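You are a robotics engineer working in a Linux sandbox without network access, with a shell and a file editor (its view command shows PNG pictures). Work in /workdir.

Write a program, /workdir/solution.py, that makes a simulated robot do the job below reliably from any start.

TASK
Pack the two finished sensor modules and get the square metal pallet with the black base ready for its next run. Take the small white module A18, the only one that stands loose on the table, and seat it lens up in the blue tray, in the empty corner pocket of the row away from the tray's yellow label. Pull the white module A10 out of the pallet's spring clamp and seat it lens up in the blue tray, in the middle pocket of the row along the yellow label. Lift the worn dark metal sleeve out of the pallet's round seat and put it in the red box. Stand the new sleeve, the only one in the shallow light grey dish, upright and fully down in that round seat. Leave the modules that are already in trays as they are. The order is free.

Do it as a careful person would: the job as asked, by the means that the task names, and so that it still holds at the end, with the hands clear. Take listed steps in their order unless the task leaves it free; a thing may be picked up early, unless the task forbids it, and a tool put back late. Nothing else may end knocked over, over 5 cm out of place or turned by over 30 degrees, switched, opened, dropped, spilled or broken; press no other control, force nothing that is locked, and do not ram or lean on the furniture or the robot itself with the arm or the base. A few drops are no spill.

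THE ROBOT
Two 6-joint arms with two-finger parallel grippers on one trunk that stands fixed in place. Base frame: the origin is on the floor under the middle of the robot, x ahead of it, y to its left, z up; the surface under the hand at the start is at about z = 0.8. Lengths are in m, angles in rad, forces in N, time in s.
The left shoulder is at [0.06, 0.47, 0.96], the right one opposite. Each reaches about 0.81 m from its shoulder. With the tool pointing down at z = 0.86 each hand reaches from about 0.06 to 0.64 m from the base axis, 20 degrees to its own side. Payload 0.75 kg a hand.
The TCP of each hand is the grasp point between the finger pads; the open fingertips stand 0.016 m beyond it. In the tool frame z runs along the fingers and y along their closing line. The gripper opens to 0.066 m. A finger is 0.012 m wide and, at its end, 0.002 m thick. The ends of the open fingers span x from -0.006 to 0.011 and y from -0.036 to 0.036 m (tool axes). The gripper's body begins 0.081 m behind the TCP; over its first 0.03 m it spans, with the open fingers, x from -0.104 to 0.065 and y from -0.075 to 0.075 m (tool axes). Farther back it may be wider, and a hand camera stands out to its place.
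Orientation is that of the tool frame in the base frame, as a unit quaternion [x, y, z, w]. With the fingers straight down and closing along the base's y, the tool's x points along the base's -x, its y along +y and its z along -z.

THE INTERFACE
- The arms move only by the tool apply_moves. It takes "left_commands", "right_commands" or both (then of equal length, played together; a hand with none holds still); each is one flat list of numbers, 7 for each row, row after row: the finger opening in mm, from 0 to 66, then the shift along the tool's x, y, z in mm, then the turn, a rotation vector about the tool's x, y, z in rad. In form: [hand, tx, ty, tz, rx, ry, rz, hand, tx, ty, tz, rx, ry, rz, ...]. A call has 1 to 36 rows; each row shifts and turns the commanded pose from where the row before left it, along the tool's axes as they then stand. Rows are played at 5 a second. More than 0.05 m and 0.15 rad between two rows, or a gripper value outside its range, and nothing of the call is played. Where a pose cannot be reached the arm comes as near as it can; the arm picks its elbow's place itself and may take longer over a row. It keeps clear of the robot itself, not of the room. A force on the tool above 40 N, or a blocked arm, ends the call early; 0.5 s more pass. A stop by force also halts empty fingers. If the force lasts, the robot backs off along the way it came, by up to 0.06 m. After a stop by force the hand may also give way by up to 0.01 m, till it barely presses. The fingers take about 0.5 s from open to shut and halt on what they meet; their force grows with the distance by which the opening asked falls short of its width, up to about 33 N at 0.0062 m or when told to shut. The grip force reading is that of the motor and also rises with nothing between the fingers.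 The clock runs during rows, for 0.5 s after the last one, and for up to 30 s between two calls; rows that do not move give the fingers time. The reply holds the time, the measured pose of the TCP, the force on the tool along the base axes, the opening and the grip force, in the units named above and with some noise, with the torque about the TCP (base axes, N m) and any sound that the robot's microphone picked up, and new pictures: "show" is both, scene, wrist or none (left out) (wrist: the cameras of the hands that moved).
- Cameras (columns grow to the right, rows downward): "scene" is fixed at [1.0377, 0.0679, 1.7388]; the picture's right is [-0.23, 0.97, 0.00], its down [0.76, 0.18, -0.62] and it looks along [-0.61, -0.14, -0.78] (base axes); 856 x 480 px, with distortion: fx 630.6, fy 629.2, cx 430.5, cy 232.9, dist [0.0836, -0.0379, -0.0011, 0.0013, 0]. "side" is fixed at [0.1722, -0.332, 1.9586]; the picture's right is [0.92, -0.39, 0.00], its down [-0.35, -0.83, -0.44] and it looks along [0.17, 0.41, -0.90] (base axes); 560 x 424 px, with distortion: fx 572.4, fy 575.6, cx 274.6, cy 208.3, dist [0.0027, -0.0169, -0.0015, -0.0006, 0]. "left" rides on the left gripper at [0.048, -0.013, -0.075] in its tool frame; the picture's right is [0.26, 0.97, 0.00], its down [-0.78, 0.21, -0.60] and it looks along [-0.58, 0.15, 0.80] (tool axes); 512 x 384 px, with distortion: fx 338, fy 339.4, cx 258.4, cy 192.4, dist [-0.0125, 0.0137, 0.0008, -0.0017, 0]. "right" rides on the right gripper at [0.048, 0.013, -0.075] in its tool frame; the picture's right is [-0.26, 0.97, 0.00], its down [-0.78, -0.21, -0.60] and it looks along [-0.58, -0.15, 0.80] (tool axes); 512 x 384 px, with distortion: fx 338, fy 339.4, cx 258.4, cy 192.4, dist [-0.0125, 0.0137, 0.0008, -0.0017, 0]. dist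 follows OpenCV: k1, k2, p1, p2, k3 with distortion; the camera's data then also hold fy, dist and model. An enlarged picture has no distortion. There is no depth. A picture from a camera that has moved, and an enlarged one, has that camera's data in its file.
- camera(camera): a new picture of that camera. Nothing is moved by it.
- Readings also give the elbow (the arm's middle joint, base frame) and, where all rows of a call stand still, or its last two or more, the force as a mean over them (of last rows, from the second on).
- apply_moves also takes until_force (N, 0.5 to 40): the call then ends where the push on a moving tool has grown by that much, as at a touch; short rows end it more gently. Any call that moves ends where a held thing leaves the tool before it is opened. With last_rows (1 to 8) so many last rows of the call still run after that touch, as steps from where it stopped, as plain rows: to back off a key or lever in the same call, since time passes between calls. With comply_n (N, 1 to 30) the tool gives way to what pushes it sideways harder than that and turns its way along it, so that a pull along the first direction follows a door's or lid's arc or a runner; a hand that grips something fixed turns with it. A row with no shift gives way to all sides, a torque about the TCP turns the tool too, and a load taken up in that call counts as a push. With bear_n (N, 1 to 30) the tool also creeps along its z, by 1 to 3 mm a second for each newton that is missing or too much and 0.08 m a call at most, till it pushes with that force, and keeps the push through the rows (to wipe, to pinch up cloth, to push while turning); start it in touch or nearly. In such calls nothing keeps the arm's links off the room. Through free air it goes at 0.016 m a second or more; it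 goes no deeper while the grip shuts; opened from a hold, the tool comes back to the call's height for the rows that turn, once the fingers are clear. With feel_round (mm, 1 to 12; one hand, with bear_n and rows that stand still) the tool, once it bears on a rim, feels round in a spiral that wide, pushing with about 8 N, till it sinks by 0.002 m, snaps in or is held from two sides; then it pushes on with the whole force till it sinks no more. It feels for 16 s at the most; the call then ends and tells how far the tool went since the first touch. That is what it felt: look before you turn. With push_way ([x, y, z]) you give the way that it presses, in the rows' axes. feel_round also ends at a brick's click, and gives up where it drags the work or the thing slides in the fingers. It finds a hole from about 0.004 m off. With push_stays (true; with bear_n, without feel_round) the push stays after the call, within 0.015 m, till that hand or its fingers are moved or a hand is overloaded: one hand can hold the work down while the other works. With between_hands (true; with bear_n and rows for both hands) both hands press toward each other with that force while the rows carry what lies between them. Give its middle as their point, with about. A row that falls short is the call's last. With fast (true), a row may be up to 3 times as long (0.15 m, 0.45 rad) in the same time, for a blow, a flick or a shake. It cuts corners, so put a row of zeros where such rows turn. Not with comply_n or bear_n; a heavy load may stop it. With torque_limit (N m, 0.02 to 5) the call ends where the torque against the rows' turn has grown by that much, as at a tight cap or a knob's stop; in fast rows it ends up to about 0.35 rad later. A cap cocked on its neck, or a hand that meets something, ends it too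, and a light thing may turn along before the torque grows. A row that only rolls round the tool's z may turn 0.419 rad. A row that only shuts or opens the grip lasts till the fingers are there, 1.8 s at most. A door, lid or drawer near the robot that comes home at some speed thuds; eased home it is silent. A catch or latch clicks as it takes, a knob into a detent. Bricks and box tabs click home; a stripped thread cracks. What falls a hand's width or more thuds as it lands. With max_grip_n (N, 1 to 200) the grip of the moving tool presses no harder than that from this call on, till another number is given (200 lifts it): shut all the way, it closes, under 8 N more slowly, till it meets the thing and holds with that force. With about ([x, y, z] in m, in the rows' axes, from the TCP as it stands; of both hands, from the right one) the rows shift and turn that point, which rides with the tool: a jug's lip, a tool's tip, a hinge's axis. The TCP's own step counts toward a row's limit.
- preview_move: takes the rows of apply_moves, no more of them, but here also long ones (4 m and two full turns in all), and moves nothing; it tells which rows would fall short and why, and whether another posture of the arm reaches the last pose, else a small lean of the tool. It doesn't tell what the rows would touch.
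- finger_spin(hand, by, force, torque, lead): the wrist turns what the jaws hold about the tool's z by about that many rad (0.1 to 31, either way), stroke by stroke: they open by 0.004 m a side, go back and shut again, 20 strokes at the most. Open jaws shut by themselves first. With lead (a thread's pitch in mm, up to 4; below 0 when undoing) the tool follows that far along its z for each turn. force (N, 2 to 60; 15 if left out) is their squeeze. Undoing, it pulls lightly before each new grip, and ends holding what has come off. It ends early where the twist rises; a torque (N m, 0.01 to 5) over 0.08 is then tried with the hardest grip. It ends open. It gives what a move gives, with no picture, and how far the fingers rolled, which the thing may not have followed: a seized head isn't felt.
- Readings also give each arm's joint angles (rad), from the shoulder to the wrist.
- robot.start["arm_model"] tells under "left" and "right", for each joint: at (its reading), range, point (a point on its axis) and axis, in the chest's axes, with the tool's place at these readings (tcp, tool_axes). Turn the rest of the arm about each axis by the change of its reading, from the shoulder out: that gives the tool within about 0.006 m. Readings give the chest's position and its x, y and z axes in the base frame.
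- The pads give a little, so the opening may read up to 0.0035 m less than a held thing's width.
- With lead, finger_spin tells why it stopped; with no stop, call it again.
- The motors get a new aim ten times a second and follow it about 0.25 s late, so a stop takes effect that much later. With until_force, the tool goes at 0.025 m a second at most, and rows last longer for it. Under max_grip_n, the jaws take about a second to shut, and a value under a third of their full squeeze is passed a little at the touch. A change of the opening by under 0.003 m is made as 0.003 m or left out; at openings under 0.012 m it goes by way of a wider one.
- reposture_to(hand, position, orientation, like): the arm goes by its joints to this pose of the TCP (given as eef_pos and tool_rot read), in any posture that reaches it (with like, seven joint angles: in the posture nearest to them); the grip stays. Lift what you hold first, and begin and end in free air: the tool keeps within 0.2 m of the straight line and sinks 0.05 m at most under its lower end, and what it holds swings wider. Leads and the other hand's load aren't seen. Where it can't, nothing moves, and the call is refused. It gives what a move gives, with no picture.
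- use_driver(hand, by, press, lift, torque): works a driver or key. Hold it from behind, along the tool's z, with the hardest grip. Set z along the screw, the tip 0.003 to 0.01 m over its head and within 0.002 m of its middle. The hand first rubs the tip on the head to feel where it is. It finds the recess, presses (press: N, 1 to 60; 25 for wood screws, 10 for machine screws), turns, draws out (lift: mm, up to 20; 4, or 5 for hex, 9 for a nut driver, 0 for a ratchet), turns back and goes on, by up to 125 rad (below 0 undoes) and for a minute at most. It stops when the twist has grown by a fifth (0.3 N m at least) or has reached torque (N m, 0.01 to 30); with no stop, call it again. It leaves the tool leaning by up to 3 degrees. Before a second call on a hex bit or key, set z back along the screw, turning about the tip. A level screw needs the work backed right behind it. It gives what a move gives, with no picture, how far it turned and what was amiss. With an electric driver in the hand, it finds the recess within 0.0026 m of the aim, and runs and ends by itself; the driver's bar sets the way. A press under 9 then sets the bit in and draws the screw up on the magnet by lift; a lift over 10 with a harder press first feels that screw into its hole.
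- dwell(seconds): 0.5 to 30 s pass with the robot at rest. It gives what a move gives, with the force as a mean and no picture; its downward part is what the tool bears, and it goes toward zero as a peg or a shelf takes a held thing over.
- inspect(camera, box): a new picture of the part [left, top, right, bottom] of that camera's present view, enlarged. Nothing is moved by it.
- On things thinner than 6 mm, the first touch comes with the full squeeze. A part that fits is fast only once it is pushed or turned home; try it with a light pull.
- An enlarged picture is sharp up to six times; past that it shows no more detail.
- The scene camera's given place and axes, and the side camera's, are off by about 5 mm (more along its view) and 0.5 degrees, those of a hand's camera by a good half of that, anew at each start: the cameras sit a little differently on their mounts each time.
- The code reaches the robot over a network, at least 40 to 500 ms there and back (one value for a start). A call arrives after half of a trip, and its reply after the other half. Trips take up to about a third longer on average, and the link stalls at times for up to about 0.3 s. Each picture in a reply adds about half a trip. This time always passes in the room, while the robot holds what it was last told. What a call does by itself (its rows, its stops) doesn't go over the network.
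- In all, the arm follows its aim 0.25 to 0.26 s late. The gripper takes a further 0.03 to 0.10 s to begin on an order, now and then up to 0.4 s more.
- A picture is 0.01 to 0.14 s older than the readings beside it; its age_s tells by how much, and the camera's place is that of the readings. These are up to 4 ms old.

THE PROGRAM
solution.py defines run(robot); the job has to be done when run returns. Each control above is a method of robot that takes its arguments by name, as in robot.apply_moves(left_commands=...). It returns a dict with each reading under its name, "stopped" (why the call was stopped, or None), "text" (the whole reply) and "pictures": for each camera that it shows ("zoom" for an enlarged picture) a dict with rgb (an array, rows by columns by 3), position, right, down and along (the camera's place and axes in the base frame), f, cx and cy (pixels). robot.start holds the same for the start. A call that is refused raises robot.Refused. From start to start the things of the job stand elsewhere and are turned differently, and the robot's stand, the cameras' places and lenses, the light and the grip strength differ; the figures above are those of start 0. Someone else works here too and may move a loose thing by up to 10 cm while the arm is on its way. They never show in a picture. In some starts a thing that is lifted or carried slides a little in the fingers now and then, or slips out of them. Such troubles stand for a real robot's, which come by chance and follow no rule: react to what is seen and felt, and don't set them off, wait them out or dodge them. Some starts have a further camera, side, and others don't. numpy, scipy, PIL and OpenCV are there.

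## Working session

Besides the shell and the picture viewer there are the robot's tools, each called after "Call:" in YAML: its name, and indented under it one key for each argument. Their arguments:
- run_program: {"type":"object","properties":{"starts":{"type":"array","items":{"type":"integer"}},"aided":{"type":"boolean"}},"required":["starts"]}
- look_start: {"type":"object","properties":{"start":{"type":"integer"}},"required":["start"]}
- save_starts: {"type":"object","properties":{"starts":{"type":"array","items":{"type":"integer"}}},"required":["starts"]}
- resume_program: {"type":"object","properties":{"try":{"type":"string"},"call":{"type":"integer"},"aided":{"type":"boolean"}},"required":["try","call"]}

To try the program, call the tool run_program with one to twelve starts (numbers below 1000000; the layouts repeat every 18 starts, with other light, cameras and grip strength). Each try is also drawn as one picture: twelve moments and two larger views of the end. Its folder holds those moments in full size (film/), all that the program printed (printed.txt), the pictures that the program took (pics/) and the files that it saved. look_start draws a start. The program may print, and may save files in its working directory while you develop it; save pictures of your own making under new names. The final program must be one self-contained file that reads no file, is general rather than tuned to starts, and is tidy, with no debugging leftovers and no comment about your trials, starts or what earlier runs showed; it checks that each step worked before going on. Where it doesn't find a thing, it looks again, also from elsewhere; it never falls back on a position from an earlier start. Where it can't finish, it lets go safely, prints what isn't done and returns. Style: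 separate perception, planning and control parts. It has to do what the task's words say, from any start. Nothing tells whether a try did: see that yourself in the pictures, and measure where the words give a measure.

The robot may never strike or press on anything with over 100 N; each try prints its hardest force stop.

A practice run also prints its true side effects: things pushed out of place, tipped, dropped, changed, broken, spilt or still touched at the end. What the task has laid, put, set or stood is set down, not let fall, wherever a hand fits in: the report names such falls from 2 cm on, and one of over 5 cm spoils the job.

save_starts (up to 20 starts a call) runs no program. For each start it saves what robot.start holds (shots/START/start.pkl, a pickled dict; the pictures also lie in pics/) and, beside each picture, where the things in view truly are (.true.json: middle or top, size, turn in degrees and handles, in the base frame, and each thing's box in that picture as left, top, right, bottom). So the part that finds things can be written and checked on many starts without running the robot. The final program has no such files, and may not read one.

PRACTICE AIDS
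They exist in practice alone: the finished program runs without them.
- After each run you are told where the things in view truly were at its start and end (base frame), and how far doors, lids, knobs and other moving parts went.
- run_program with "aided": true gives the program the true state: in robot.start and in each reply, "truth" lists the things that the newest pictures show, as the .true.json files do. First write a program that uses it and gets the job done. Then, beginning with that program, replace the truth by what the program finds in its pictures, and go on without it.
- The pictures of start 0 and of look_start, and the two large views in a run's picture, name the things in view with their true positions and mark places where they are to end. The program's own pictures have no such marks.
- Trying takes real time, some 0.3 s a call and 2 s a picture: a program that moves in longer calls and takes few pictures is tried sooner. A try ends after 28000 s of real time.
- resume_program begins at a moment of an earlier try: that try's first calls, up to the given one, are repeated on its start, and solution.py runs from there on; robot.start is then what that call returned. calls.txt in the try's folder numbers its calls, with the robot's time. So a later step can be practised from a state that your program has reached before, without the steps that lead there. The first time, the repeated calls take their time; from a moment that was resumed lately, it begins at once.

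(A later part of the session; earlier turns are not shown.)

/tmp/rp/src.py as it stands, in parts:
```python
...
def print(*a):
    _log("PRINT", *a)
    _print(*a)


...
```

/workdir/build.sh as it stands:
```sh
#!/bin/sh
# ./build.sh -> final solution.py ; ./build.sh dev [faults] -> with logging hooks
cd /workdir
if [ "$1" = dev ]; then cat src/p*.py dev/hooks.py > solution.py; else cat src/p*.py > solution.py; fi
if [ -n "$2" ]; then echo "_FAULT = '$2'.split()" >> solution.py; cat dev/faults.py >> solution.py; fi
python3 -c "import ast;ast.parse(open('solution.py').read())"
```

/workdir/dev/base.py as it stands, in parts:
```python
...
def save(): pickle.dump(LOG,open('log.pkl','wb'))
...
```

```bash
cd /workdir && ls dev; cat dev/hooks.py; cat dev/replay.py; cat dev/lg.sh dev/sm.sh; sed -n 300,400p src/p4_perception.py
```

```text
an1.py
ask1.py
ax.py
ax2.py
ax3.py
ax4.py
ba.py
base.py
cov.py
cov2.py
cov3.py
cov4.py
cov5.py
crop.py
d1.py
d2.py
depth.py
dr1.py
dump.py
e1.py
e2.py
e3.py
e4.py
e5.py
ed.py
faults.py
g1.py
g2.py
g3.py
g4.py
g5.py
held0.py
held1.py
held2.py
held3.py
held4.py
hooks.py
ins.py
kin0.py
lg.sh
lib.py
ly1.py
m1.py
m2.py
m3.py
m4.py
m5.py
m6.py
m7.py
module.pkl
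mont.py
ms.py
ms2.py
ms3.py
new.sh
pa1.py
pa2.py
pa3.py
pa4.py
pa5.py
pa6.py
pic.py
pl1.py
pl2.py
pl3.py
pl4.py
pl5.py
pl6.py
plot.py
post2.py
reach.py
replay.py
res.py
s1.py
s2.py
s3.py
sl.py
sm.sh
t1.py
t2.py
t3.py
t4.py
top1.py
tray.pkl
x1.py
x1a.py
x1b.py
x1c.py
x1d.py


# ---------------------------------------------------------------- dev hooks
import pickle as _pk, traceback as _tb, time as _time, os as _os
np.set_printoptions(precision=1, suppress=True, linewidth=200)
_LOG, _REC, _N, _OBS, _STAT = [], [], [0], [], []
_DRAW = _os.environ.get("DRAW")


def _log(*a):
    _LOG.append(f"[{_N[0]}] " + " ".join(str(x) for x in a))


def _d(A, B):
    d = difference(A, B)
    return np.r_[d[:3] * 1000, d[3:] / DEG]


class _Robot:
    def __init__(s, r):
        s.r, s.start, s.Refused = r, r.start, r.Refused
        _REC.append(("start", {}, s._slim(r.start)))

    def _slim(s, rep):
        rep = dict(rep)
        rep["pictures"] = {k: dict(c, rgb=cv2.imencode(".png", np.asarray(c["rgb"]))[1]) if not _DRAW else None for k, c in rep.get("pictures", {}).items()}
        return rep

    def __getattr__(s, name):
        def call(**kw):
            _N[0] += 1
            rep = getattr(s.r, name)(**kw)
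            _REC.append((name, kw, s._slim(rep)))
            _watch(rep)
            extra = [l for l in rep["text"].split("\n") if l and not l.startswith(("time", "left", "right", "chest"))]
            if name == "apply_moves" and extra: _log("TEXT", extra)
            if name == "apply_moves":
                side = "left" if "left_commands" in kw else "right"
                _log("move", side[0], "t=%.0f" % rep["time"], "rows", len(kw[side + "_commands"]) // 7, "open %.1f" % (rep[side + "_opening"] * 1000), "F", np.array(rep[side + "_wrist_force"]))
            return rep
        return call


def _overlay(view, shape, T, tag):
    if not _DRAW: return
    im = cv2.resize(view.rgb[..., ::-1].copy(), None, fx=2, fy=2, interpolation=cv2.INTER_CUBIC)
    o = Outline(view, shape, T)
    if len(o):
        for p, k in zip(o.pixels, o.matches(1.0)[1]):
            cv2.circle(im, tuple(np.round(((p + .5) * 2 - .5) * 8).astype(int)), 8, (0, 255, 0) if k > 0.4 else (0, 0, 255), -1, cv2.LINE_AA, 3)
    cv2.imwrite(f"{_DRAW}/{_N[0]:03d}_{tag}.jpg", im)


def _wrap(cls, name):
    def deco(f):
        old = getattr(cls, name)
        setattr(cls, name, lambda *a, **k: f(old, *a, **k))
    return deco


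@_wrap(World, "observe")
def _(old, w, view, name, **k):
    rel = inverse(view.pose) @ w[name]
    seen = old(w, view, name, **k)
    fit = _FITS[-1]
    if fit.count and not isinstance(name, tuple):
        _OBS.append((_N[0], name, view.camera, view.pose.copy(), inverse(view.pose) @ w[name], fit.score if seen else -1, [s.planes.astype(np.float32) for s in view.screens]))
    if fit.count:
        _log("  obs", view.camera[:2], name, "sc %.2f n %d sh %.2f" % (fit.score, fit.count, fit.share), "sd %.1f chi %.0f" % _STAT[-1], "inn", _d(rel, inverse(view.pose) @ w[name]), "" if seen else "UNSEEN")
        _overlay(view, w.kinds[name].shape, w[name], str(name))
    return seen


@_wrap(World, "doubt")
def _(old, w, side, q, name):
    r = old(w, side, q, name)
    _log("  doubt", side, name, "%.1f" % (r * 1000))
    return r


@_wrap(World, "take_hold")
def _(old, w, view, name):
    old(w, view, name)
    h = w.hands[view.camera]
    _log("HOLD", name, "n", len(h.sight.rows), "mid", apply(h.hold, (0, 0, 0.01)) * 1000, "axis", h.hold[:3, 2] / DEG)
    _overlay(view, h.sight, w[name], "hold")


@_wrap(World, "observe_held")
def _(old, w, view, in_touch):
    h = w.hands[view.camera]
    H = h.hold
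    _FITS.clear()
    fit = old(w, view, in_touch)
    still, slid = _FITS[0], _FITS[min(1, len(_FITS) - 1)]
    T = w.tool(h.side) @ H
    _log("  held", h.held, "still %.2f slid %.2f" % (still.evidence, slid.evidence), _d(T, slid.pose), "SLID" if h.hold is not H else "", _truth(h.held), _bel(w, h.held))
    _overlay(view, h.sight, w[h.held], "held")
    return fit


@_wrap(World, "let_go")
def _(old, w, view, *a):
    name = w.hands[view.camera].held
    T = w[name]
    old(w, view, *a)
    _log("  LETGO", name, "settled %.2f askew %.2f" % tuple(f.evidence for f in _FITS[-2:]), _d(T, _FITS[-2].pose), _d(T, _FITS[-1].pose), _truth(name))
    _overlay(view, w.hands[view.camera].sight, w[name], "letgo")


_FITS, _locate = [], locate


def locate(*a):
    _FITS[:] = _FITS[-7:] + [_locate(*a)]
    return _FITS[-1]


_IDX = {"A18": (0, 1), "A10": (2, 3), "worn": (4, 5), "new": (6, 7)}
_LAST = {}


def _truth(name):
    t = _REC[-1][2].get("truth")
    if not t or len(t) < 8 or t[7]["name"] != "round pallet seat": return ""
    a, b = (t[i] for i in _IDX[name])
    return "true %s tilt %s" % (np.round((np.array(a["centre"]) - b.get("top", b.get("centre"))) * 1000).astype(int), a["tilt"])


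def _watch(rep):
    t = rep.get("truth")
    if not t or len(t) < 8 or t[7]["name"] != "round pallet seat": return
    for i, n in enumerate(("A18", "pk18", "A10", "pk10", "worn", "box", "new", "seat")):
        p = np.array(t[i].get("centre", t[i].get("top")))
        held = any(rep.get(s + "_gripper_force", 0) > 5 and np.linalg.norm(p - rep[s + "_eef_pos"]) < 0.06 for s in SIDES)
        if "left_opening" not in rep: held = _LAST.get(n, (0, 0))[1]
        if n in _LAST and not held and np.linalg.norm(p - _LAST[n][0]) > 0.0025:
            _log("TRUTH", n, "was held" if _LAST[n][1] else "moved", np.round(_LAST[n][0] * 1000).astype(int), np.round(p * 1000).astype(int), "tilt", t[i].get("tilt"), "yaw", t[i]["yaw"])
        _LAST[n] = p, held


@_wrap(World, "try_pose")
def _(old, w, view, kind, T, cov, ties=None):
    r = old(w, view, kind, T, cov, ties)
    st = difference(r[0].pose, r[1].pose)
    _STAT[:] = [(1000 * math.sqrt(np.linalg.eigvalsh(r[0].covariance[:3, :3]).max()), st[:5] @ np.linalg.solve(r[0].covariance[:5, :5], st[:5]))]
    if ties is None: _log("  try", view.camera[:2], (T[:2, 3] * 1000), "sc %.2f n %d sh %.2f" % (r[1].score, r[1].count, r[1].share))
    return r


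@_wrap(World, "calibrate")
def _(old, w, view):
    m = w.hands[view.camera].mount
    fit = old(w, view)
    _log("  cal", view.camera, "%.2f" % fit.score, _d(m, w.hands[view.camera].mount))
    return fit


@_wrap(Arm, "follow")
def _(old, a, path, *x, **k):
    q0 = a.hand.joints.copy()
    r = old(a, path, *x, **k)
    _log("  bend %.2f dq" % (path[-1][2] - STRAIGHT_ELBOW), np.round((path[-1] - q0) * 1000).astype(int), "miss", (path[-1] - a.hand.joints) * 1000, "mm", (forward(a.side, a.hand.joints) - forward(a.side, path[-1]))[:3, 3] * 1000)
    return r


@_wrap(Planner, "carriage")
def _(old, p, name, goal):
    _pk.dump((p.world.belief.values, {s: (h.joints, h.opening, h.mount, h.held, h.hold) for s, h in p.world.hands.items()}, list(p.world.kinds), p.world.hosts, p.world.clutter.__dict__), open(f"{_DRAW or '.'}/plan{_N[0]:03d}.pkl", "wb"))
    r = old(p, name, goal)
    if r is None: return _log("PLAN", name, "none")
    g, pl = r
    _log("PLAN", name, g.side, "w %.0f tilt %.0f r %.1f" % (g.width * 1000, math.degrees(math.asin(g.pose[2, 0])), g.roughness), "to", pl.host, pl.pose(p.world)[:3, 3] * 1000, "yaw %.0f" % (yaw_of(pl.pose(p.world)) / DEG))
    return g, pl


@_wrap(Planner, "haul")
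def _(old, p, name):
    r = old(p, name)
    if r: _log("PLAN haul", r[0].side, "r %.1f tilt %.0f" % (r[0].roughness, math.degrees(math.asin(r[0].pose[2, 0]))), _d(p.world[name], r[1] @ inverse(r[0].pose)))
    return r


@_wrap(Job, "steer")
def _(old, j, *a, **k):
    n = _N[0]
    r = old(j, *a, **k)
    _log("STEER", _N[0] - n, "miss", r * 1000)
    return r


@_wrap(Job, "put")
def _(old, j, side, place, **k):
    name = j.world.hands[side].held
    r = old(j, side, place, **k)
    _log("PUT", name, _d(place.pose(j.world), j.world[name]), _truth(name), "play", j.arms[side].play.state[6:] * 1000, "err", j.world.belief[side][:6] / DEG, j.world.belief[side][6:] * 1000)
    return r


@_wrap(Job, "survey")
def _(old, j):
    old(j)
    _log("SURVEY", {n: (*np.round(j.world[n][:2, 3] * 1000).astype(int).tolist(), round(yaw_of(j.world[n]) / DEG)) for n in j.world.kinds}, j.filled)


_search = search


def search(view, kind, *a, **k):
    r = _search(view, kind, *a, **k)
    _log("  search", view.camera, "r%.0f" % (kind.radius * 1000), [("%.2f" % f.evidence, *np.round(f.pose[:2, 3] * 1000).astype(int).tolist()) for f in r[:3]])
    return r


_run, _print = run, print


def print(*a):
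    _log("PRINT", *a)
    _print(*a)


def run(robot):
    t0 = _time.process_time()
    try:
        _run(_Robot(robot))
    except BaseException:
        _log(_tb.format_exc())
        _print(_tb.format_exc()[-600:])
    finally:
        _log("cpu %.0f" % (_time.process_time() - t0))
        open(f"{_DRAW}/log.txt" if _DRAW else "log.txt", "w").write("\n".join(_LOG) + "\n")
        if not _DRAW: _pk.dump(_REC, open("rec.pkl", "wb"))
        _pk.dump(_OBS, open(f"{_DRAW}/obs.pkl" if _DRAW else "obs.pkl", "wb"))



@_wrap(World, "_find_in_hand")
def _(old, w, view):
    h = w.hands[view.camera]
    T = w[h.held]
    old(w, view)
    _log("CAUGHT", h.held, [round(f.evidence, 2) for f in _FITS[-3:]], _d(T, w[h.held]), _truth(h.held))
    _overlay(view, h.sight, w[h.held], "caught")


def _bel(w, name):
    if name != "new" or "pallet" not in w: return ""
    t = _REC[-1][2].get("truth")
    b = (apply(w[name], (0, 0, 0.0113)) - (w["pallet"] @ SEAT)[:3, 3]) * 1000
    return "bel %s" % b
# python3 dev/replay.py RUN [old]: replays recorded replies through the current (or that run's) code; overlays in /tmp/rp
import sys,os,pickle,glob,shutil,cv2
run_dir='/workdir/runs/'+sys.argv[1]
shutil.rmtree('/tmp/rp',ignore_errors=True); os.makedirs('/tmp/rp'); os.environ['DRAW']='/tmp/rp'
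src=open(run_dir+'/solution.py').read() if len(sys.argv)>2 else ''.join(open(f).read() for f in sorted(glob.glob('/workdir/src/p*.py'))+['/workdir/dev/hooks.py'])
open('/tmp/rp/src.py','w').write(src)
G={}; exec(compile(src,'/tmp/rp/src.py','exec'),G)
REC=pickle.load(open(run_dir+'/rec.pkl','rb'))
def fat(rep): return dict(rep,pictures={k:dict(c,rgb=cv2.imdecode(c['rgb'],1)) for k,c in rep['pictures'].items()})
class End(BaseException): pass
class Fake:
    class Refused(Exception): pass
    def __init__(s): s.start=fat(REC[0][2]); s.i=0
    def __getattr__(s,name):
        def call(**kw):
            s.i+=1
            if s.i>=len(REC) or REC[s.i][0]!=name: raise End(f'diverged at {s.i}')
            return fat(REC[s.i][2])
        return call
G['run'](Fake())
#!/bin/sh
# dev/lg.sh RUN from to [pattern]
awk -v a=$2 -v b=$3 '/^\[/{n=substr($1,2)+0; if(n>=a&&n<=b)print}' /workdir/runs/$1/log.txt | grep -E "${4:-.}" | sed -E 's/ +/ /g; s/\[ /[/g; s/ \]/]/g; s/-0\.( |\])/0\1/g; s/\.( |\])/\1/g' | cut -c1-230
#!/bin/sh
# dev/sm.sh RUN [pattern]: summary of all starts of a run
for d in /workdir/runs/$1_start*; do echo "== ${d##*/} $(tail -1 $d/log.txt)"; grep -E "${2:-TRUTH|SLID|PRINT|TEXT|Error|Trouble}" $d/log.txt | sed -E 's/ +/ /g; s/\[ /[/g; s/ \]/]/g; s/-0\.( |\])/0\1/g; s/\.( |\])/\1/g' | cut -c1-${3:-130} | uniq -f1 | head -${4:-14}; done
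               for points, hue in shape.patches)


def bare_table(view):
    """Mask of the pixels that show the table and nothing on it."""
    gx, gy = view.slopes(1.0)
    smooth = ~cv2.dilate(np.uint8((gx * gx + gy * gy).sum(axis=2) > 0.17 ** 2), np.ones((3, 3))).astype(bool)
    tones = cv2.GaussianBlur(view.tones, (0, 0), 1.5)
    grid = np.stack(np.meshgrid(np.arange(0.3, 0.7, 0.01), np.arange(-0.4, 0.5, 0.01), TABLE), axis=-1)
    pixels, depth = view.project(grid.reshape(-1, 3))
    u, v = pixels[view.inside(pixels)].astype(int).T
    if smooth[v, u].sum() < 50:
        return np.zeros(smooth.shape, np.uint8)
    change = tones - np.median(tones[v, u][smooth[v, u]], axis=0)
    level = change.mean(axis=2)
    smooth &= (level > -0.6) & (np.linalg.norm(change - level[..., None], axis=2) < 0.13)
    _, labels, stats, _ = cv2.connectedComponentsWithStats(np.uint8(smooth), connectivity=4)
    wide = stats[:, cv2.CC_STAT_AREA] * (np.median(depth) / view.focal[0]) ** 2 > 0.07 ** 2
    bare = cv2.dilate(np.uint8(wide[labels] & smooth), np.ones((5, 5)))
    return cv2.morphologyEx(bare, cv2.MORPH_CLOSE, np.ones((5, 5)))


def covered(view, solids):
    """Mask of the pixels that these bodies cover."""
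    mask = np.zeros(view.rgb.shape[:2], np.uint8)
    for solid in solids:
        pixels, depth = view.project(solid.corners)
        if depth.min() > 0.005:
            cv2.fillConvexPoly(mask, cv2.convexHull(np.round(pixels).astype(np.int32)), 1)
    return mask


def bare_around(view, bare, places):
    """For each place, the share of a ring round it that shows bare table, of what no screen hides."""
    angles = np.arange(24) * math.pi / 12
    ring = np.asarray(places)[:, None, :2] + 0.036 * np.c_[np.cos(angles), np.sin(angles)]
    pixels, _ = view.project(np.dstack([ring, np.full(ring.shape[:2], TABLE)]))
    open_ = view.inside(pixels) & (sample(np.float32(covered(view, view.screens)), pixels)[..., 0] < 0.5)
    return (sample(np.float32(bare), pixels)[..., 0] * open_).sum(axis=1) / (open_.sum(axis=1) + 3)


def dark_spots(view, xs, ys):
    """Places and strengths of small dark things, such as a lens or a sleeve, that no screen explains."""
    cell = 1.5 * MM
    flat, real = overhead(view, xs, ys, TABLE + 0.014, cell)
    level = cv2.GaussianBlur(flat.tones.mean(axis=2), (0, 0), 1.8)
    depth = cv2.morphologyEx(level, cv2.MORPH_BLACKHAT, np.ones((17, 17)))
    depth *= real * (1 - covered(flat, view.screens))
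    peaks = np.argwhere((depth >= cv2.dilate(depth, np.ones((21, 21)))) & (depth > 0.2))
    return peaks * cell + (xs[0], ys[0]), depth[tuple(peaks.T)]


class Clutter:
    """A map of the table: where it was seen bare, and how high unknown things may stand on it."""

    CELL, CORNER, CELLS, TALLEST = 0.01, np.array([0.15, -0.7]), (75, 140), 0.09

    def __init__(self):
        self.places = self.CORNER + (np.moveaxis(np.indices(self.CELLS), 0, -1) + 0.5) * self.CELL
        self.bare = np.zeros(self.CELLS, bool)
        self.bound = np.full(self.CELLS, self.TALLEST, np.float32)
        self.suspect = np.zeros(self.CELLS, bool)
        self.heights = np.zeros(self.CELLS, np.float32)

    def add(self, view, known_solids):
        bare = np.float32(bare_table(view))
        known = np.float32(cv2.dilate(covered(view, view.screens + known_solids), np.ones((17, 17))))
        filled = np.ones(self.CELLS, bool)
        for height in np.arange(0, self.TALLEST, 0.01):
            pixels, _ = view.project(np.dstack([self.places, np.full(self.CELLS, TABLE + height)]))
            empty, explained = (sample(mask, pixels)[..., 0] > 0.5 for mask in (bare, known))
            if height == 0:
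                self.bare |= empty & ~explained
                self.suspect |= view.inside(pixels) & ~empty & ~explained
            self.bound[filled & empty] = np.minimum(self.bound[filled & empty], height)
            filled &= ~empty
        heights = cv2.morphologyEx(self.bound * self.suspect, cv2.MORPH_OPEN, np.ones((2, 2)), anchor=(0, 0))
        self.heights = cv2.dilate(heights, np.ones((3, 3)))

    def least_seen(self, points):
        """The points, those with the least bare table in sight round them first."""
        return points[np.argsort(self.at(cv2.blur(np.float32(self.bare), (21, 21)), points))]

    def at(self, layer, points):
        cells = np.clip(((points[..., :2] - self.CORNER) / self.CELL).astype(int), 0, np.array(self.CELLS) - 1)
        return layer[cells[..., 0], cells[..., 1]]
```

```bash
cd /workdir && python3 - <<'EOF'
from PIL import Image
import glob
fs=sorted(glob.glob('runs/032_start216/pics/*.png'))
print(len(fs))
print(' '.join(f.split('/')[-1][:-4] for f in fs))
EOF
```

```text
213
000_left 000_right 000_scene 000_side 006_scene 007_side 008_left 009_right 010_zoom 011_zoom 013_zoom 014_zoom 016_zoom 018_zoom 019_zoom 020_zoom 021_zoom 022_zoom 023_zoom 025_zoom 026_zoom 027_zoom 030_left 032_left 033_left 035_left 036_left 038_left 039_left 041_left 042_left 044_left 045_left 047_left 050_left 052_left 053_left 055_left 056_left 057_left 059_left 061_left 062_left 063_left 065_left 066_left 069_left 070_left 072_left 073_left 074_left 076_left 077_left 078_left 079_left 081_left 082_left 084_left 085_left 086_left 087_left 089_left 090_left 091_left 093_left 094_left 095_left 099_right 102_right 103_right 108_scene 109_zoom 110_zoom 111_zoom 113_right 115_right 116_right 117_right 118_right 120_right 121_right 122_right 123_right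 128_right 132_scene 133_zoom 134_zoom 135_zoom 136_scene 137_zoom 138_zoom 139_scene 140_zoom 141_scene 142_zoom 143_scene 144_zoom 145_zoom 146_zoom 147_scene 148_zoom 149_scene 150_zoom 151_scene 152_zoom 153_zoom 154_zoom 155_zoom 156_zoom 157_zoom 158_zoom 159_zoom 160_side 161_zoom 162_scene 163_zoom 164_zoom 165_zoom 166_scene 167_zoom 168_zoom 169_zoom 170_zoom 171_zoom 172_zoom 173_zoom 174_zoom 175_side 176_zoom 177_zoom 178_zoom 179_zoom 180_zoom 181_zoom 182_zoom 183_zoom 184_left 185_zoom 186_zoom 187_zoom 189_zoom 190_zoom 191_zoom 192_zoom 193_zoom 194_right 195_zoom 196_zoom 197_zoom 198_zoom 199_zoom 200_zoom 201_zoom 202_zoom 203_right 205_zoom 206_zoom 207_zoom 208_zoom 209_zoom 210_zoom 211_zoom 213_right 214_zoom 216_zoom 217_zoom 218_zoom 219_zoom 220_zoom 221_zoom 223_right 224_zoom 225_zoom 229_right 230_right 231_right 232_right 233_right 234_right 235_right 236_right 238_right 239_right 240_right 241_right 242_right 243_right 244_right 246_right 247_right 248_right 249_right 253_left 255_left 256_left 257_left 258_left 259_left 260_left 261_left 262_left 263_left 264_left 266_left 267_left 268_left 269_left 270_left 272_scene 273_zoom 274_zoom 275_zoom 276_zoom
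```

```bash
cd /workdir && cp solution.py final_run032.py && cp -r src src_run032 && ./build.sh dev && python3 - <<'EOF'
from PIL import Image, ImageDraw
names="099_right 102_right 103_right 110_zoom 111_zoom 113_right 116_right 118_right 120_right 121_right 122_right 123_right 128_right 134_zoom 135_zoom 225_zoom".split()
W=Image.new('RGB',(4*400,4*300))
for i,n in enumerate(names):
    im=Image.open(f'runs/032_start216/pics/{n}.png').convert('RGB').resize((400,300))
    ImageDraw.Draw(im).text((4,4),n,fill=(255,255,0))
    W.paste(im,((i%4)*400,(i//4)*300))
W.save('/tmp/m216.png')
EOF
```

```text
(no output)
```

View /tmp/m216.png

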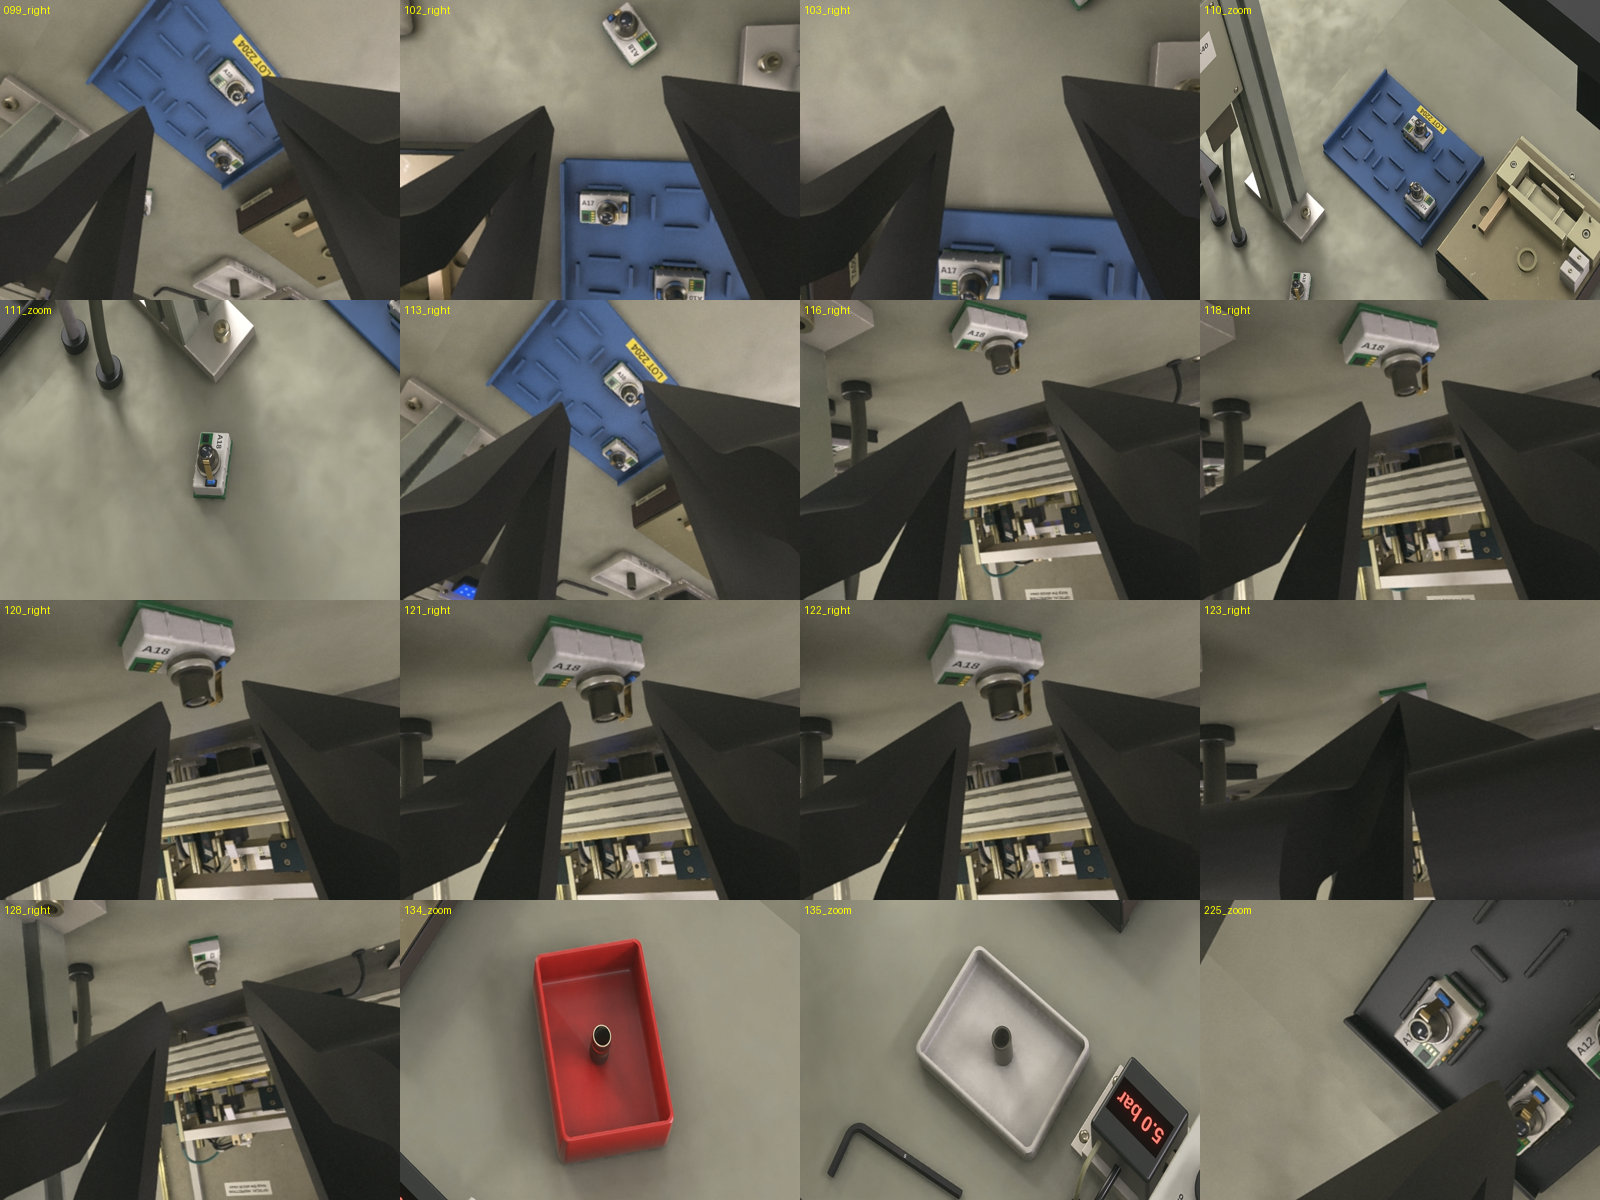

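Call:
run_program:
  starts: [216,221,223]
  aided: true

```text
start 216: the program ran to its end; ended at 414 s after 118 calls; force stops 0; side effects: none; picture: runs/033_start216/film.png
truly, at the start (base frame, m): sensor module middle [0.564, -0.031, 0.814], turned 37.0 degrees; blue module tray back right pocket top [0.448, -0.124, 0.805], turned -90.0 degrees; sensor module middle [0.381, 0.126, 0.872], turned -90.0 degrees; blue module tray front middle pocket top [0.394, -0.07, 0.805], turned -90.0 degrees; worn lens sleeve middle [0.432, 0.142, 0.858], turned -90.0 degrees; red reject box middle [0.408, 0.353, 0.817], turned -44.0 degrees; lens sleeve middle [0.606, 0.185, 0.815], turned -90.0 degrees; round pallet seat top [0.432, 0.142, 0.847], turned -90.0 degrees; nest jaw middle [0.391, 0.095, 0.852], slid to 0.0004 (shut 0.0, open 0.006); blue module tray middle [0.421, -0.07, 0.807], turned -90.0 degrees; workpiece pallet middle [0.411, 0.13, 0.835], turned -90.0 degrees; sensor module middle [0.448, -0.016, 0.819], turned -90.0 degrees; sensor module middle [0.608, -0.269, 0.819], turned -89.0 degrees; pressure knob middle [0.585, 0.37, 0.866], turned to 0.0 degrees (shut -90.0, open 45.0); sleeve dish middle [0.606, 0.185, 0.808], turned -86.0 degrees; sensor module middle [0.609, -0.323, 0.819], turned -89.0 degrees
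truly, at the end (base frame, m): sensor module middle [0.447, -0.125, 0.819], turned 90.0 degrees; blue module tray back right pocket top [0.448, -0.124, 0.805], turned -90.0 degrees; sensor module middle [0.394, -0.071, 0.819], turned 91.0 degrees; blue module tray front middle pocket top [0.394, -0.07, 0.805], turned -90.0 degrees; worn lens sleeve middle [0.404, 0.35, 0.815], turned -73.0 degrees; red reject box middle [0.408, 0.353, 0.817], turned -44.0 degrees; lens sleeve middle [0.431, 0.142, 0.858], turned -82.0 degrees; round pallet seat top [0.432, 0.142, 0.847], turned -90.0 degrees; workpiece pallet middle [0.411, 0.13, 0.835], turned -90.0 degrees; nest jaw middle [0.391, 0.095, 0.852], slid to -0.0 (shut 0.0, open 0.006); trim dial middle [0.55, -0.468, 0.849], turned to 0.0 degrees (shut -90.0, open 90.0); pressure knob middle [0.585, 0.37, 0.866], turned to 0.0 degrees (shut -90.0, open 45.0); store button middle [0.542, -0.522, 0.843], slid to -0.0 (shut 0.0, open 0.003); air valve lever middle [0.585, 0.471, 0.865], turned to 0.0 degrees (shut 0.0, open 90.0); test button middle [0.542, -0.555, 0.843], slid to -0.0 (shut 0.0, open 0.003)
truly, parts that move: nest jaw slides from 0 (shut) to 6 (open) mm: 0.4 at the start, -0 to 0.6 on the way, -0 at the end; pressure knob turns from -90 (shut) to 45 (open) degrees: 0 at the start, 0 to 0 on the way, 0 at the end; air valve lever turns from 0 (shut) to 90 (open) degrees: 0 at the start, 0 to 0 on the way, 0 at the end; trim dial turns from -90 (shut) to 90 (open) degrees: 0 at the start, 0 to 0 on the way, 0 at the end; store button slides from 0 (shut) to 3 (open) mm: -0 at the start, -0 to -0 on the way, -0 at the end; test button slides from 0 (shut) to 3 (open) mm: -0 at the start, -0 to -0 on the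 way, -0 at the end; alcohol dispenser dish slides from 0 (shut) to 5 (open) mm: -0 at the start, -0 to -0 on the way, -0 at the end

start 221: the program ran to its end; ended at 409 s after 117 calls; force stops 0; side effects: none; picture: runs/033_start221/film.png
truly, at the start (base frame, m): sensor module middle [0.575, 0.077, 0.814], turned 3.0 degrees; blue module tray back right pocket top [0.425, -0.124, 0.805], turned -90.0 degrees; sensor module middle [0.358, 0.126, 0.872], turned -90.0 degrees; blue module tray front middle pocket top [0.371, -0.07, 0.805], turned -90.0 degrees; worn lens sleeve middle [0.409, 0.142, 0.858], turned -90.0 degrees; red reject box middle [0.312, 0.339, 0.817], turned -100.0 degrees; lens sleeve middle [0.583, 0.185, 0.815], turned -90.0 degrees; round pallet seat top [0.409, 0.142, 0.847], turned -90.0 degrees; pressure knob middle [0.535, 0.37, 0.866], turned to 0.0 degrees (shut -90.0, open 45.0); nest jaw middle [0.368, 0.095, 0.852], slid to 0.0004 (shut 0.0, open 0.006); sensor module middle [0.425, -0.016, 0.819], turned -90.0 degrees; blue module tray middle [0.398, -0.07, 0.807], turned -90.0 degrees; workpiece pallet middle [0.388, 0.13, 0.835], turned -90.0 degrees; air valve lever middle [0.535, 0.471, 0.865], turned to 0.0 degrees (shut 0.0, open 90.0); sleeve dish middle [0.583, 0.185, 0.808], turned -86.0 degrees; hex key middle [0.688, 0.17, 0.802], turned -78.0 degrees
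truly, at the end (base frame, m): sensor module middle [0.424, -0.124, 0.819], turned 92.0 degrees; blue module tray back right pocket top [0.425, -0.124, 0.805], turned -90.0 degrees; sensor module middle [0.371, -0.071, 0.819], turned -90.0 degrees; blue module tray front middle pocket top [0.371, -0.07, 0.805], turned -90.0 degrees; worn lens sleeve middle [0.309, 0.339, 0.815], turned -126.0 degrees; red reject box middle [0.312, 0.339, 0.817], turned -100.0 degrees; lens sleeve middle [0.409, 0.142, 0.858], turned -75.0 degrees; round pallet seat top [0.409, 0.142, 0.847], turned -90.0 degrees; pressure knob middle [0.535, 0.37, 0.866], turned to 0.0 degrees (shut -90.0, open 45.0); trim dial middle [0.5, -0.468, 0.849], turned to 0.0 degrees (shut -90.0, open 90.0); air valve lever middle [0.535, 0.471, 0.865], turned to 0.0 degrees (shut 0.0, open 90.0); store button middle [0.492, -0.522, 0.843], slid to -0.0 (shut 0.0, open 0.003); workpiece pallet middle [0.388, 0.13, 0.835], turned -90.0 degrees; nest jaw middle [0.368, 0.095, 0.852], slid to -0.0 (shut 0.0, open 0.006); alcohol dispenser dish middle [0.515, 0.6, 0.863], slid to -0.0 (shut 0.0, open 0.005); alcohol dispenser middle [0.515, 0.6, 0.827], turned -90.0 degrees
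truly, parts that move: pressure knob turns from -90 (shut) to 45 (open) degrees: 0 at the start, 0 to 0 on the way, 0 at the end; nest jaw slides from 0 (shut) to 6 (open) mm: 0.4 at the start, -0 to 0.6 on the way, -0 at the end; air valve lever turns from 0 (shut) to 90 (open) degrees: 0 at the start, 0 to 0 on the way, 0 at the end; alcohol dispenser dish slides from 0 (shut) to 5 (open) mm: -0 at the start, -0 to -0 on the way, -0 at the end; return button slides from 0 (shut) to 3 (open) mm: -0 at the start, -0 to -0 on the way, -0 at the end; trim dial turns from -90 (shut) to 90 (open) degrees: 0 at the start, 0 to 0 on the way, 0 at the end; store button slides from 0 (shut) to 3 (open) mm: -0 at the start, -0 to -0 on the way, -0 at the end; pallet stopper slides from 0 (shut) to 12 (open) mm: -0 at the start, -0 to -0 on the way, -0 at the end

start 223: the program ran to its end; ended at 511 s after 160 calls; force stops 0; side effects: none; picture: runs/033_start223/film.png
truly, at the start (base frame, m): sensor module middle [0.602, 0.033, 0.814], turned -109.0 degrees; blue module tray back right pocket top [0.522, -0.124, 0.805], turned -90.0 degrees; sensor module middle [0.455, 0.126, 0.872], turned -90.0 degrees; blue module tray front middle pocket top [0.468, -0.07, 0.805], turned -90.0 degrees; worn lens sleeve middle [0.506, 0.142, 0.858], turned -90.0 degrees; red reject box middle [0.379, 0.405, 0.817], turned 142.0 degrees; lens sleeve middle [0.68, 0.185, 0.815], turned -90.0 degrees; round pallet seat top [0.506, 0.142, 0.847], turned -90.0 degrees; nest jaw middle [0.465, 0.095, 0.852], slid to 0.0004 (shut 0.0, open 0.006); workpiece pallet middle [0.485, 0.13, 0.835], turned -90.0 degrees; pressure knob middle [0.635, 0.37, 0.866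], turned to 0.0 degrees (shut -90.0, open 45.0); blue module tray middle [0.495, -0.07, 0.807], turned -90.0 degrees; sensor module middle [0.522, -0.016, 0.819], turned -90.0 degrees; air valve lever middle [0.635, 0.471, 0.865], turned to 0.0 degrees (shut 0.0, open 90.0); sleeve dish middle [0.68, 0.185, 0.808], turned -86.0 degrees; alcohol dispenser dish middle [0.615, 0.6, 0.863], slid to -0.0 (shut 0.0, open 0.005)
truly, at the end (base frame, m): sensor module middle [0.517, -0.124, 0.819], turned -90.0 degrees; blue module tray back right pocket top [0.516, -0.124, 0.805], turned -90.0 degrees; sensor module middle [0.462, -0.07, 0.819], turned -89.0 degrees; blue module tray front middle pocket top [0.462, -0.071, 0.805], turned -90.0 degrees; worn lens sleeve middle [0.375, 0.404, 0.815], turned -69.0 degrees; red reject box middle [0.379, 0.405, 0.817], turned 142.0 degrees; lens sleeve middle [0.505, 0.142, 0.858], turned -74.0 degrees; round pallet seat top [0.506, 0.142, 0.847], turned -90.0 degrees; nest jaw middle [0.465, 0.095, 0.852], slid to -0.0 (shut 0.0, open 0.006); workpiece pallet middle [0.485, 0.13, 0.835], turned -90.0 degrees; trim dial middle [0.6, -0.468, 0.849], turned to 0.0 degrees (shut -90.0, open 90.0); pressure knob middle [0.635, 0.37, 0.866], turned to 0.0 degrees (shut -90.0, open 45.0)
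truly, parts that move: nest jaw slides from 0 (shut) to 6 (open) mm: 0.4 at the start, -0 to 0.6 on the way, -0 at the end; pressure knob turns from -90 (shut) to 45 (open) degrees: 0 at the start, 0 to 0 on the way, 0 at the end; air valve lever turns from 0 (shut) to 90 (open) degrees: 0 at the start, 0 to 0 on the way, 0 at the end; alcohol dispenser dish slides from 0 (shut) to 5 (open) mm: -0 at the start, -0 to -0 on the way, -0 at the end; trim dial turns from -90 (shut) to 90 (open) degrees: 0 at the start, 0 to 0 on the way, 0 at the end; right spares door turns from 0 (shut) to 110 (open) degrees: 0 at the start, 0 to 0 on the way, 0 at the end
A18 is not where it was
```

```bash
cd /workdir && cat dev/faults.py; echo -------; cat dev/cov5.py; echo -------; cat dev/lib.py | head -80; echo ------; cat src/p3b_kinematics.py; ls runs/033_start216
```

```text
# ---------------------------------------------------------------- fault injection (dev only)
_DONE = set()


def _shove(w, host, dx, dy, dyaw):
    c = w[host][:3, 3]
    M = pose(c + (dx, dy, 0), rot(dyaw * DEG * EZ)) @ pose(-c)
    for n in [host] + w.guests(host):
        w.belief.values[n] = M @ w.belief.values[n]
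    _log("FAULT shove", host)


@_wrap(Planner, "carriage")
def _(old, p, name, goal):
    w = p.world
    if "shove" in _FAULT:
        host = goal.host if w.holder(name) else w.hosts[name]
        if host in ("tray", "box", "dish") and host not in _DONE:
            _DONE.add(host)
            a = np.random.default_rng(int(w.hands["left"].joints[0] * 1e6) % 1000).uniform(-1, 1)
            _shove(w, host, *{"tray": (0.06 * a, -0.05, 14 * a), "box": (-0.06 * a, 0.06, 25 * a), "dish": (-0.01, 0.07, 15 * a)}[host])
    return old(p, name, goal)


@_wrap(Arm, "travel")
def _(old, a, corners, show=True):
    name = a.hand.held
    if name and name in _FAULT and name not in _DONE:
        _DONE.add(name)
        share = np.random.default_rng(int(abs(a.hand.joints[0]) * 1e6) % 1000).uniform(0.05, 1)
        path = between(corners, 0.03)
        k = max(1, int(share * (len(path) - 1)))
        a.follow(list(path[1:k + 1]), show=False)
        _log("FAULT drop", name, "from", a.world[name][:3, 3] * 1000)
        a.grip(a.hand.opening + 0.01)
        a.grip(0, show=True)
        raise Trouble("the held thing left the tool")
    return old(a, corners, show)


@_wrap(Arm, "glide")
def _(old, a, *poses, **k):
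    name = a.hand.held
    if name and "L" + name in _FAULT and "L" + name not in _DONE and k.get("pace") == 6 * MM:
        _DONE.add("L" + name)
        share = np.random.default_rng(int(abs(a.hand.joints[0]) * 1e6) % 1000).uniform(0.3, 0.9)
        T = a.world.tool(a.side)
        old(a, T @ twist(share * difference(T, poses[0])), show=False, free=False)
        _log("FAULT drop", name, "from", a.world[name][:3, 3] * 1000)
        a.grip(a.hand.opening + 0.01)
        old(a, shifted(T, 0.06 * EZ), show=False, free=False)
        a.grip(0, show=True)
        raise Trouble("the held thing left the tool")
    return old(a, *poses, **k)
-------
from pl1 import *
import lib
goal=Place("pallet", SEAT, 4.2 * MM, 1.3 * MM)
sets={'10':SLEEVE_GRASPS,'13':grasps_from([(0,(0,0,13),14.6,0)]),'15':grasps_from([(0,(0,0,15),14.6,0)])}
for i in range(int(sys.argv[1]),18,2):
    w,v=truth_world(i); P=Planner(w); w.belief.values['A10']=w['tray']@POCKETS[-1,0]; w.belief.values['worn']=w['box']; T0=w['new']
    if T0[0,3]<0.55: continue
    out={k:'' for k in sets}
    for a in range(0,360,30):
        T=shifted(T0,0.031*np.array([math.cos(a*DEG),math.sin(a*DEG),0]))
        if abs(T[0,3]-T0[0,3])>0.028: T[0,3]=T0[0,3]+math.copysign(0.028,T[0,3]-T0[0,3])
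        w.belief.values['new']=T
        for k,gs in sets.items():
            res='X'
            for tag,caution in (('.',1.0),('o',0.3)):
                rooms=P._rooms('new',caution)
                full=[g.turned(t*DEG) for g in gs for t in range(0,360,15)]
                if P._easiest(T,full,rooms,1): res=tag; break
            out[k]+=res
    print(i,(T0[:2,3]*1000).round(),out,flush=True)
-------
import glob,pickle,sys,json,os
sys.path.insert(0,'/workdir/dev')
exec(''.join(open(f).read() for f in sorted(glob.glob('/workdir/src/p*.py'))))
np.set_printoptions(precision=3,suppress=True,linewidth=170)
from mont import mont
def pics(run):
    L=pickle.load(open(f'/workdir/runs/{run}/log.pkl','rb')); o={}
    for e in L:
        if e['kind']=='pic':
            for k,c in e['rep']['pictures'].items():
                o[f"{e['side']}_{e['tag']}{'_z' if k=='zoom' else ''}"]=dict(c,state=e.get('state'),side=e['side'])
    return o
def draw(view,items,s=1,crop=None):
    im=cv2.resize(view.rgb[...,::-1].copy(),None,fx=s,fy=s,interpolation=cv2.INTER_CUBIC)
    for shape,T in items:
        o=Outline(view,shape,T)
        if not len(o): continue
        off,w=o.matches(1.0)
        for p,k in zip(o.pixels,w):
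            cv2.circle(im,tuple(np.round(((p+.5)*s-.5)*8).astype(int)),5,(0,255,0) if k>0.4 else (0,0,255),-1,cv2.LINE_AA,3)
    return im
def things(start):
    t=json.load(open(f'/workdir/shots/{start}/pics/000_scene.true.json'))['things']
    d={k:np.array(t[i].get('centre',t[i].get('top'))) for i,k in enumerate(['A18','pk18','A10','pk10','worn','box','new','seat'])}
    o=dict(A18=standing(*d['A18'][:2],t[0]['yaw']*DEG),box=standing(*d['box'][:2],t[5]['yaw']*DEG),
      pallet=standing(d['seat'][0]-.021,d['seat'][1]-.012),tray=standing(d['pk10'][0]+.027,d['pk10'][1]),
      A10=standing(*d['A10'][:2],-90*DEG,.859),A17=standing(d['pk10'][0]+.054,d['pk10'][1]+.054,-90*DEG,.805),
      worn=standing(*d['worn'][:2],0,.847),new=standing(*d['new'][:2],0,.804),dish=standing(*d['new'][:2],-86*DEG))
    return o
def tri(views,pix,origin):
    A=np.zeros((3,3));b=np.zeros(3);rs=[]
    for v,p in zip(views,pix):
        e=v.pose[:3,3]; r=unit(v.on_level([p],0.5)[0]-e); M=np.eye(3)-np.outer(r,r); A+=M;b+=M@e; rs.append((M,e))
    X=np.linalg.solve(A,b)
    return (X-origin)*1000,max(np.linalg.norm(M@(X-e)) for M,e in rs)*1000
KINDS=dict(pallet=PALLET,tray=TRAY,box=BOX,dish=DISH,post=POST,A18=MODULE,A10=MODULE,worn=WORN_SLEEVE,new=NEW_SLEEVE)
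def load_plan(path):
    vals,hands,names,hosts,cl=pickle.load(open(path,'rb'))
    w=World(pickle.load(open('/workdir/shots/0/start.pkl','rb')))
    for n in names: w.enter(n,KINDS.get(n,MODULE),vals[n],spread(MM,DEG))
    w.belief.values.update(vals); w.hosts=hosts; w.clutter.__dict__.update(cl)
    for s,h in w.hands.items(): h.joints,h.opening,h.mount,h.held,h.hold=hands[s]
    return w
------


# ======================================================================== kinematics

SIDES = ("left", "right")
SHOULDER = {"left": np.array([0.06, 0.47, 0.96]), "right": np.array([0.06, -0.47, 0.96])}
UPPER_ARM, FOREARM, HAND = np.array([0.05955, 0, 0.3]), 0.3, 0.1998
STRAIGHT_ELBOW = math.atan2(UPPER_ARM[0], UPPER_ARM[2])
LOWEST = np.array([-3.05, -1.81, STRAIGHT_ELBOW + 0.15, -3.05, 0.15, -3.05])
HIGHEST = np.array([3.05, 1.22, 3.1, 3.05, 2.19, 3.05])
POINTING_DOWN = np.diag([-1.0, 1.0, -1.0])


def turned(axis, angles):
    return Rotation.from_rotvec(np.reshape(angles, (-1, 1)) * axis).as_matrix().reshape(np.shape(angles) + (3, 3))


def links(side, q):
    """Poses of upper arm, forearm and tool for joint angles of any array shape."""
    q = np.moveaxis(np.asarray(q, float), -1, 0)
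    frames = np.tile(np.eye(4), (3,) + q[0].shape + (1, 1))
    upper = turned(EZ, q[0]) @ turned(EY, q[1])
    fore = upper @ turned(EY, q[2])
    tool = fore @ turned(EZ, q[3]) @ turned(EY, q[4]) @ turned(EZ, q[5])
    elbow = SHOULDER[side] + upper @ UPPER_ARM
    frames[..., :3, :3] = upper, fore, tool
    frames[0, ..., :3, 3], frames[1, ..., :3, 3] = SHOULDER[side], elbow
    frames[2, ..., :3, 3] = elbow + FOREARM * fore[..., 2] + HAND * tool[..., 2]
    return frames


def forward(side, q):
    return links(side, q)[2]


def jacobian(side, q):
    """How the tool moves, in its own axes, with each joint."""
    T = forward(side, q)
    return np.array([difference(T, moved) for moved in forward(side, q + 1e-4 * np.eye(6))]).T / 1e-4


def joints_for(side, T):
    """Joint angles, elbow up, for tool poses of any array shape; out of reach, the elbow is straight."""
    x, y, z = np.moveaxis(T[..., :3, 3] - HAND * T[..., :3, 2] - SHOULDER[side], -1, 0)
    upper = np.linalg.norm(UPPER_ARM)
    bend = np.arccos(np.clip((x * x + y * y + z * z - upper ** 2 - FOREARM ** 2) / (2 * upper * FOREARM), -1, 1))
    waist, elbow = np.arctan2(y, x), bend + STRAIGHT_ELBOW
    shoulder = (np.arctan2(np.hypot(x, y), z) - STRAIGHT_ELBOW
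                - np.arctan2(FOREARM * np.sin(bend), upper + FOREARM * np.cos(bend)))
    M = np.swapaxes(turned(EZ, waist) @ turned(EY, shoulder + elbow), -1, -2) @ T[..., :3, :3]
    return np.stack([waist, shoulder, elbow, np.arctan2(M[..., 1, 2], M[..., 0, 2]),
                     np.arccos(np.clip(M[..., 2, 2], -1, 1)), np.arctan2(M[..., 2, 1], -M[..., 2, 0])], axis=-1)


def within_limits(q, margin=0.0):
    return ((q >= LOWEST + margin) & (q <= HIGHEST - margin)).all(axis=-1)


def read_joints(side, reply):
    """The six joint angles of a reply, made finer by the reading of the tool's place."""
    q = np.array(reply[side + "_joint angles"], float)[[0, 1, 3, 4, 5, 6]]
    q *= (-1, 1, 1, -1, 1, -1) if side == "left" else 1
    T = forward(side, q)
    J = T[:3, :3] @ jacobian(side, q)[:3]
    miss = np.array(reply[side + "_eef_pos"]) - T[:3, 3]
    return q + J.T @ np.linalg.solve(J @ J.T + 0.02 * np.eye(3), miss)
calls.txt
film
film.png
log.txt
obs.pkl
pics
plan021.pkl
plan028.pkl
plan034.pkl
plan042.pkl
plan048.pkl
plan055.pkl
plan061.pkl
plan077.pkl
plan085.pkl
plan098.pkl
printed.txt
rec.pkl
solution.py
```

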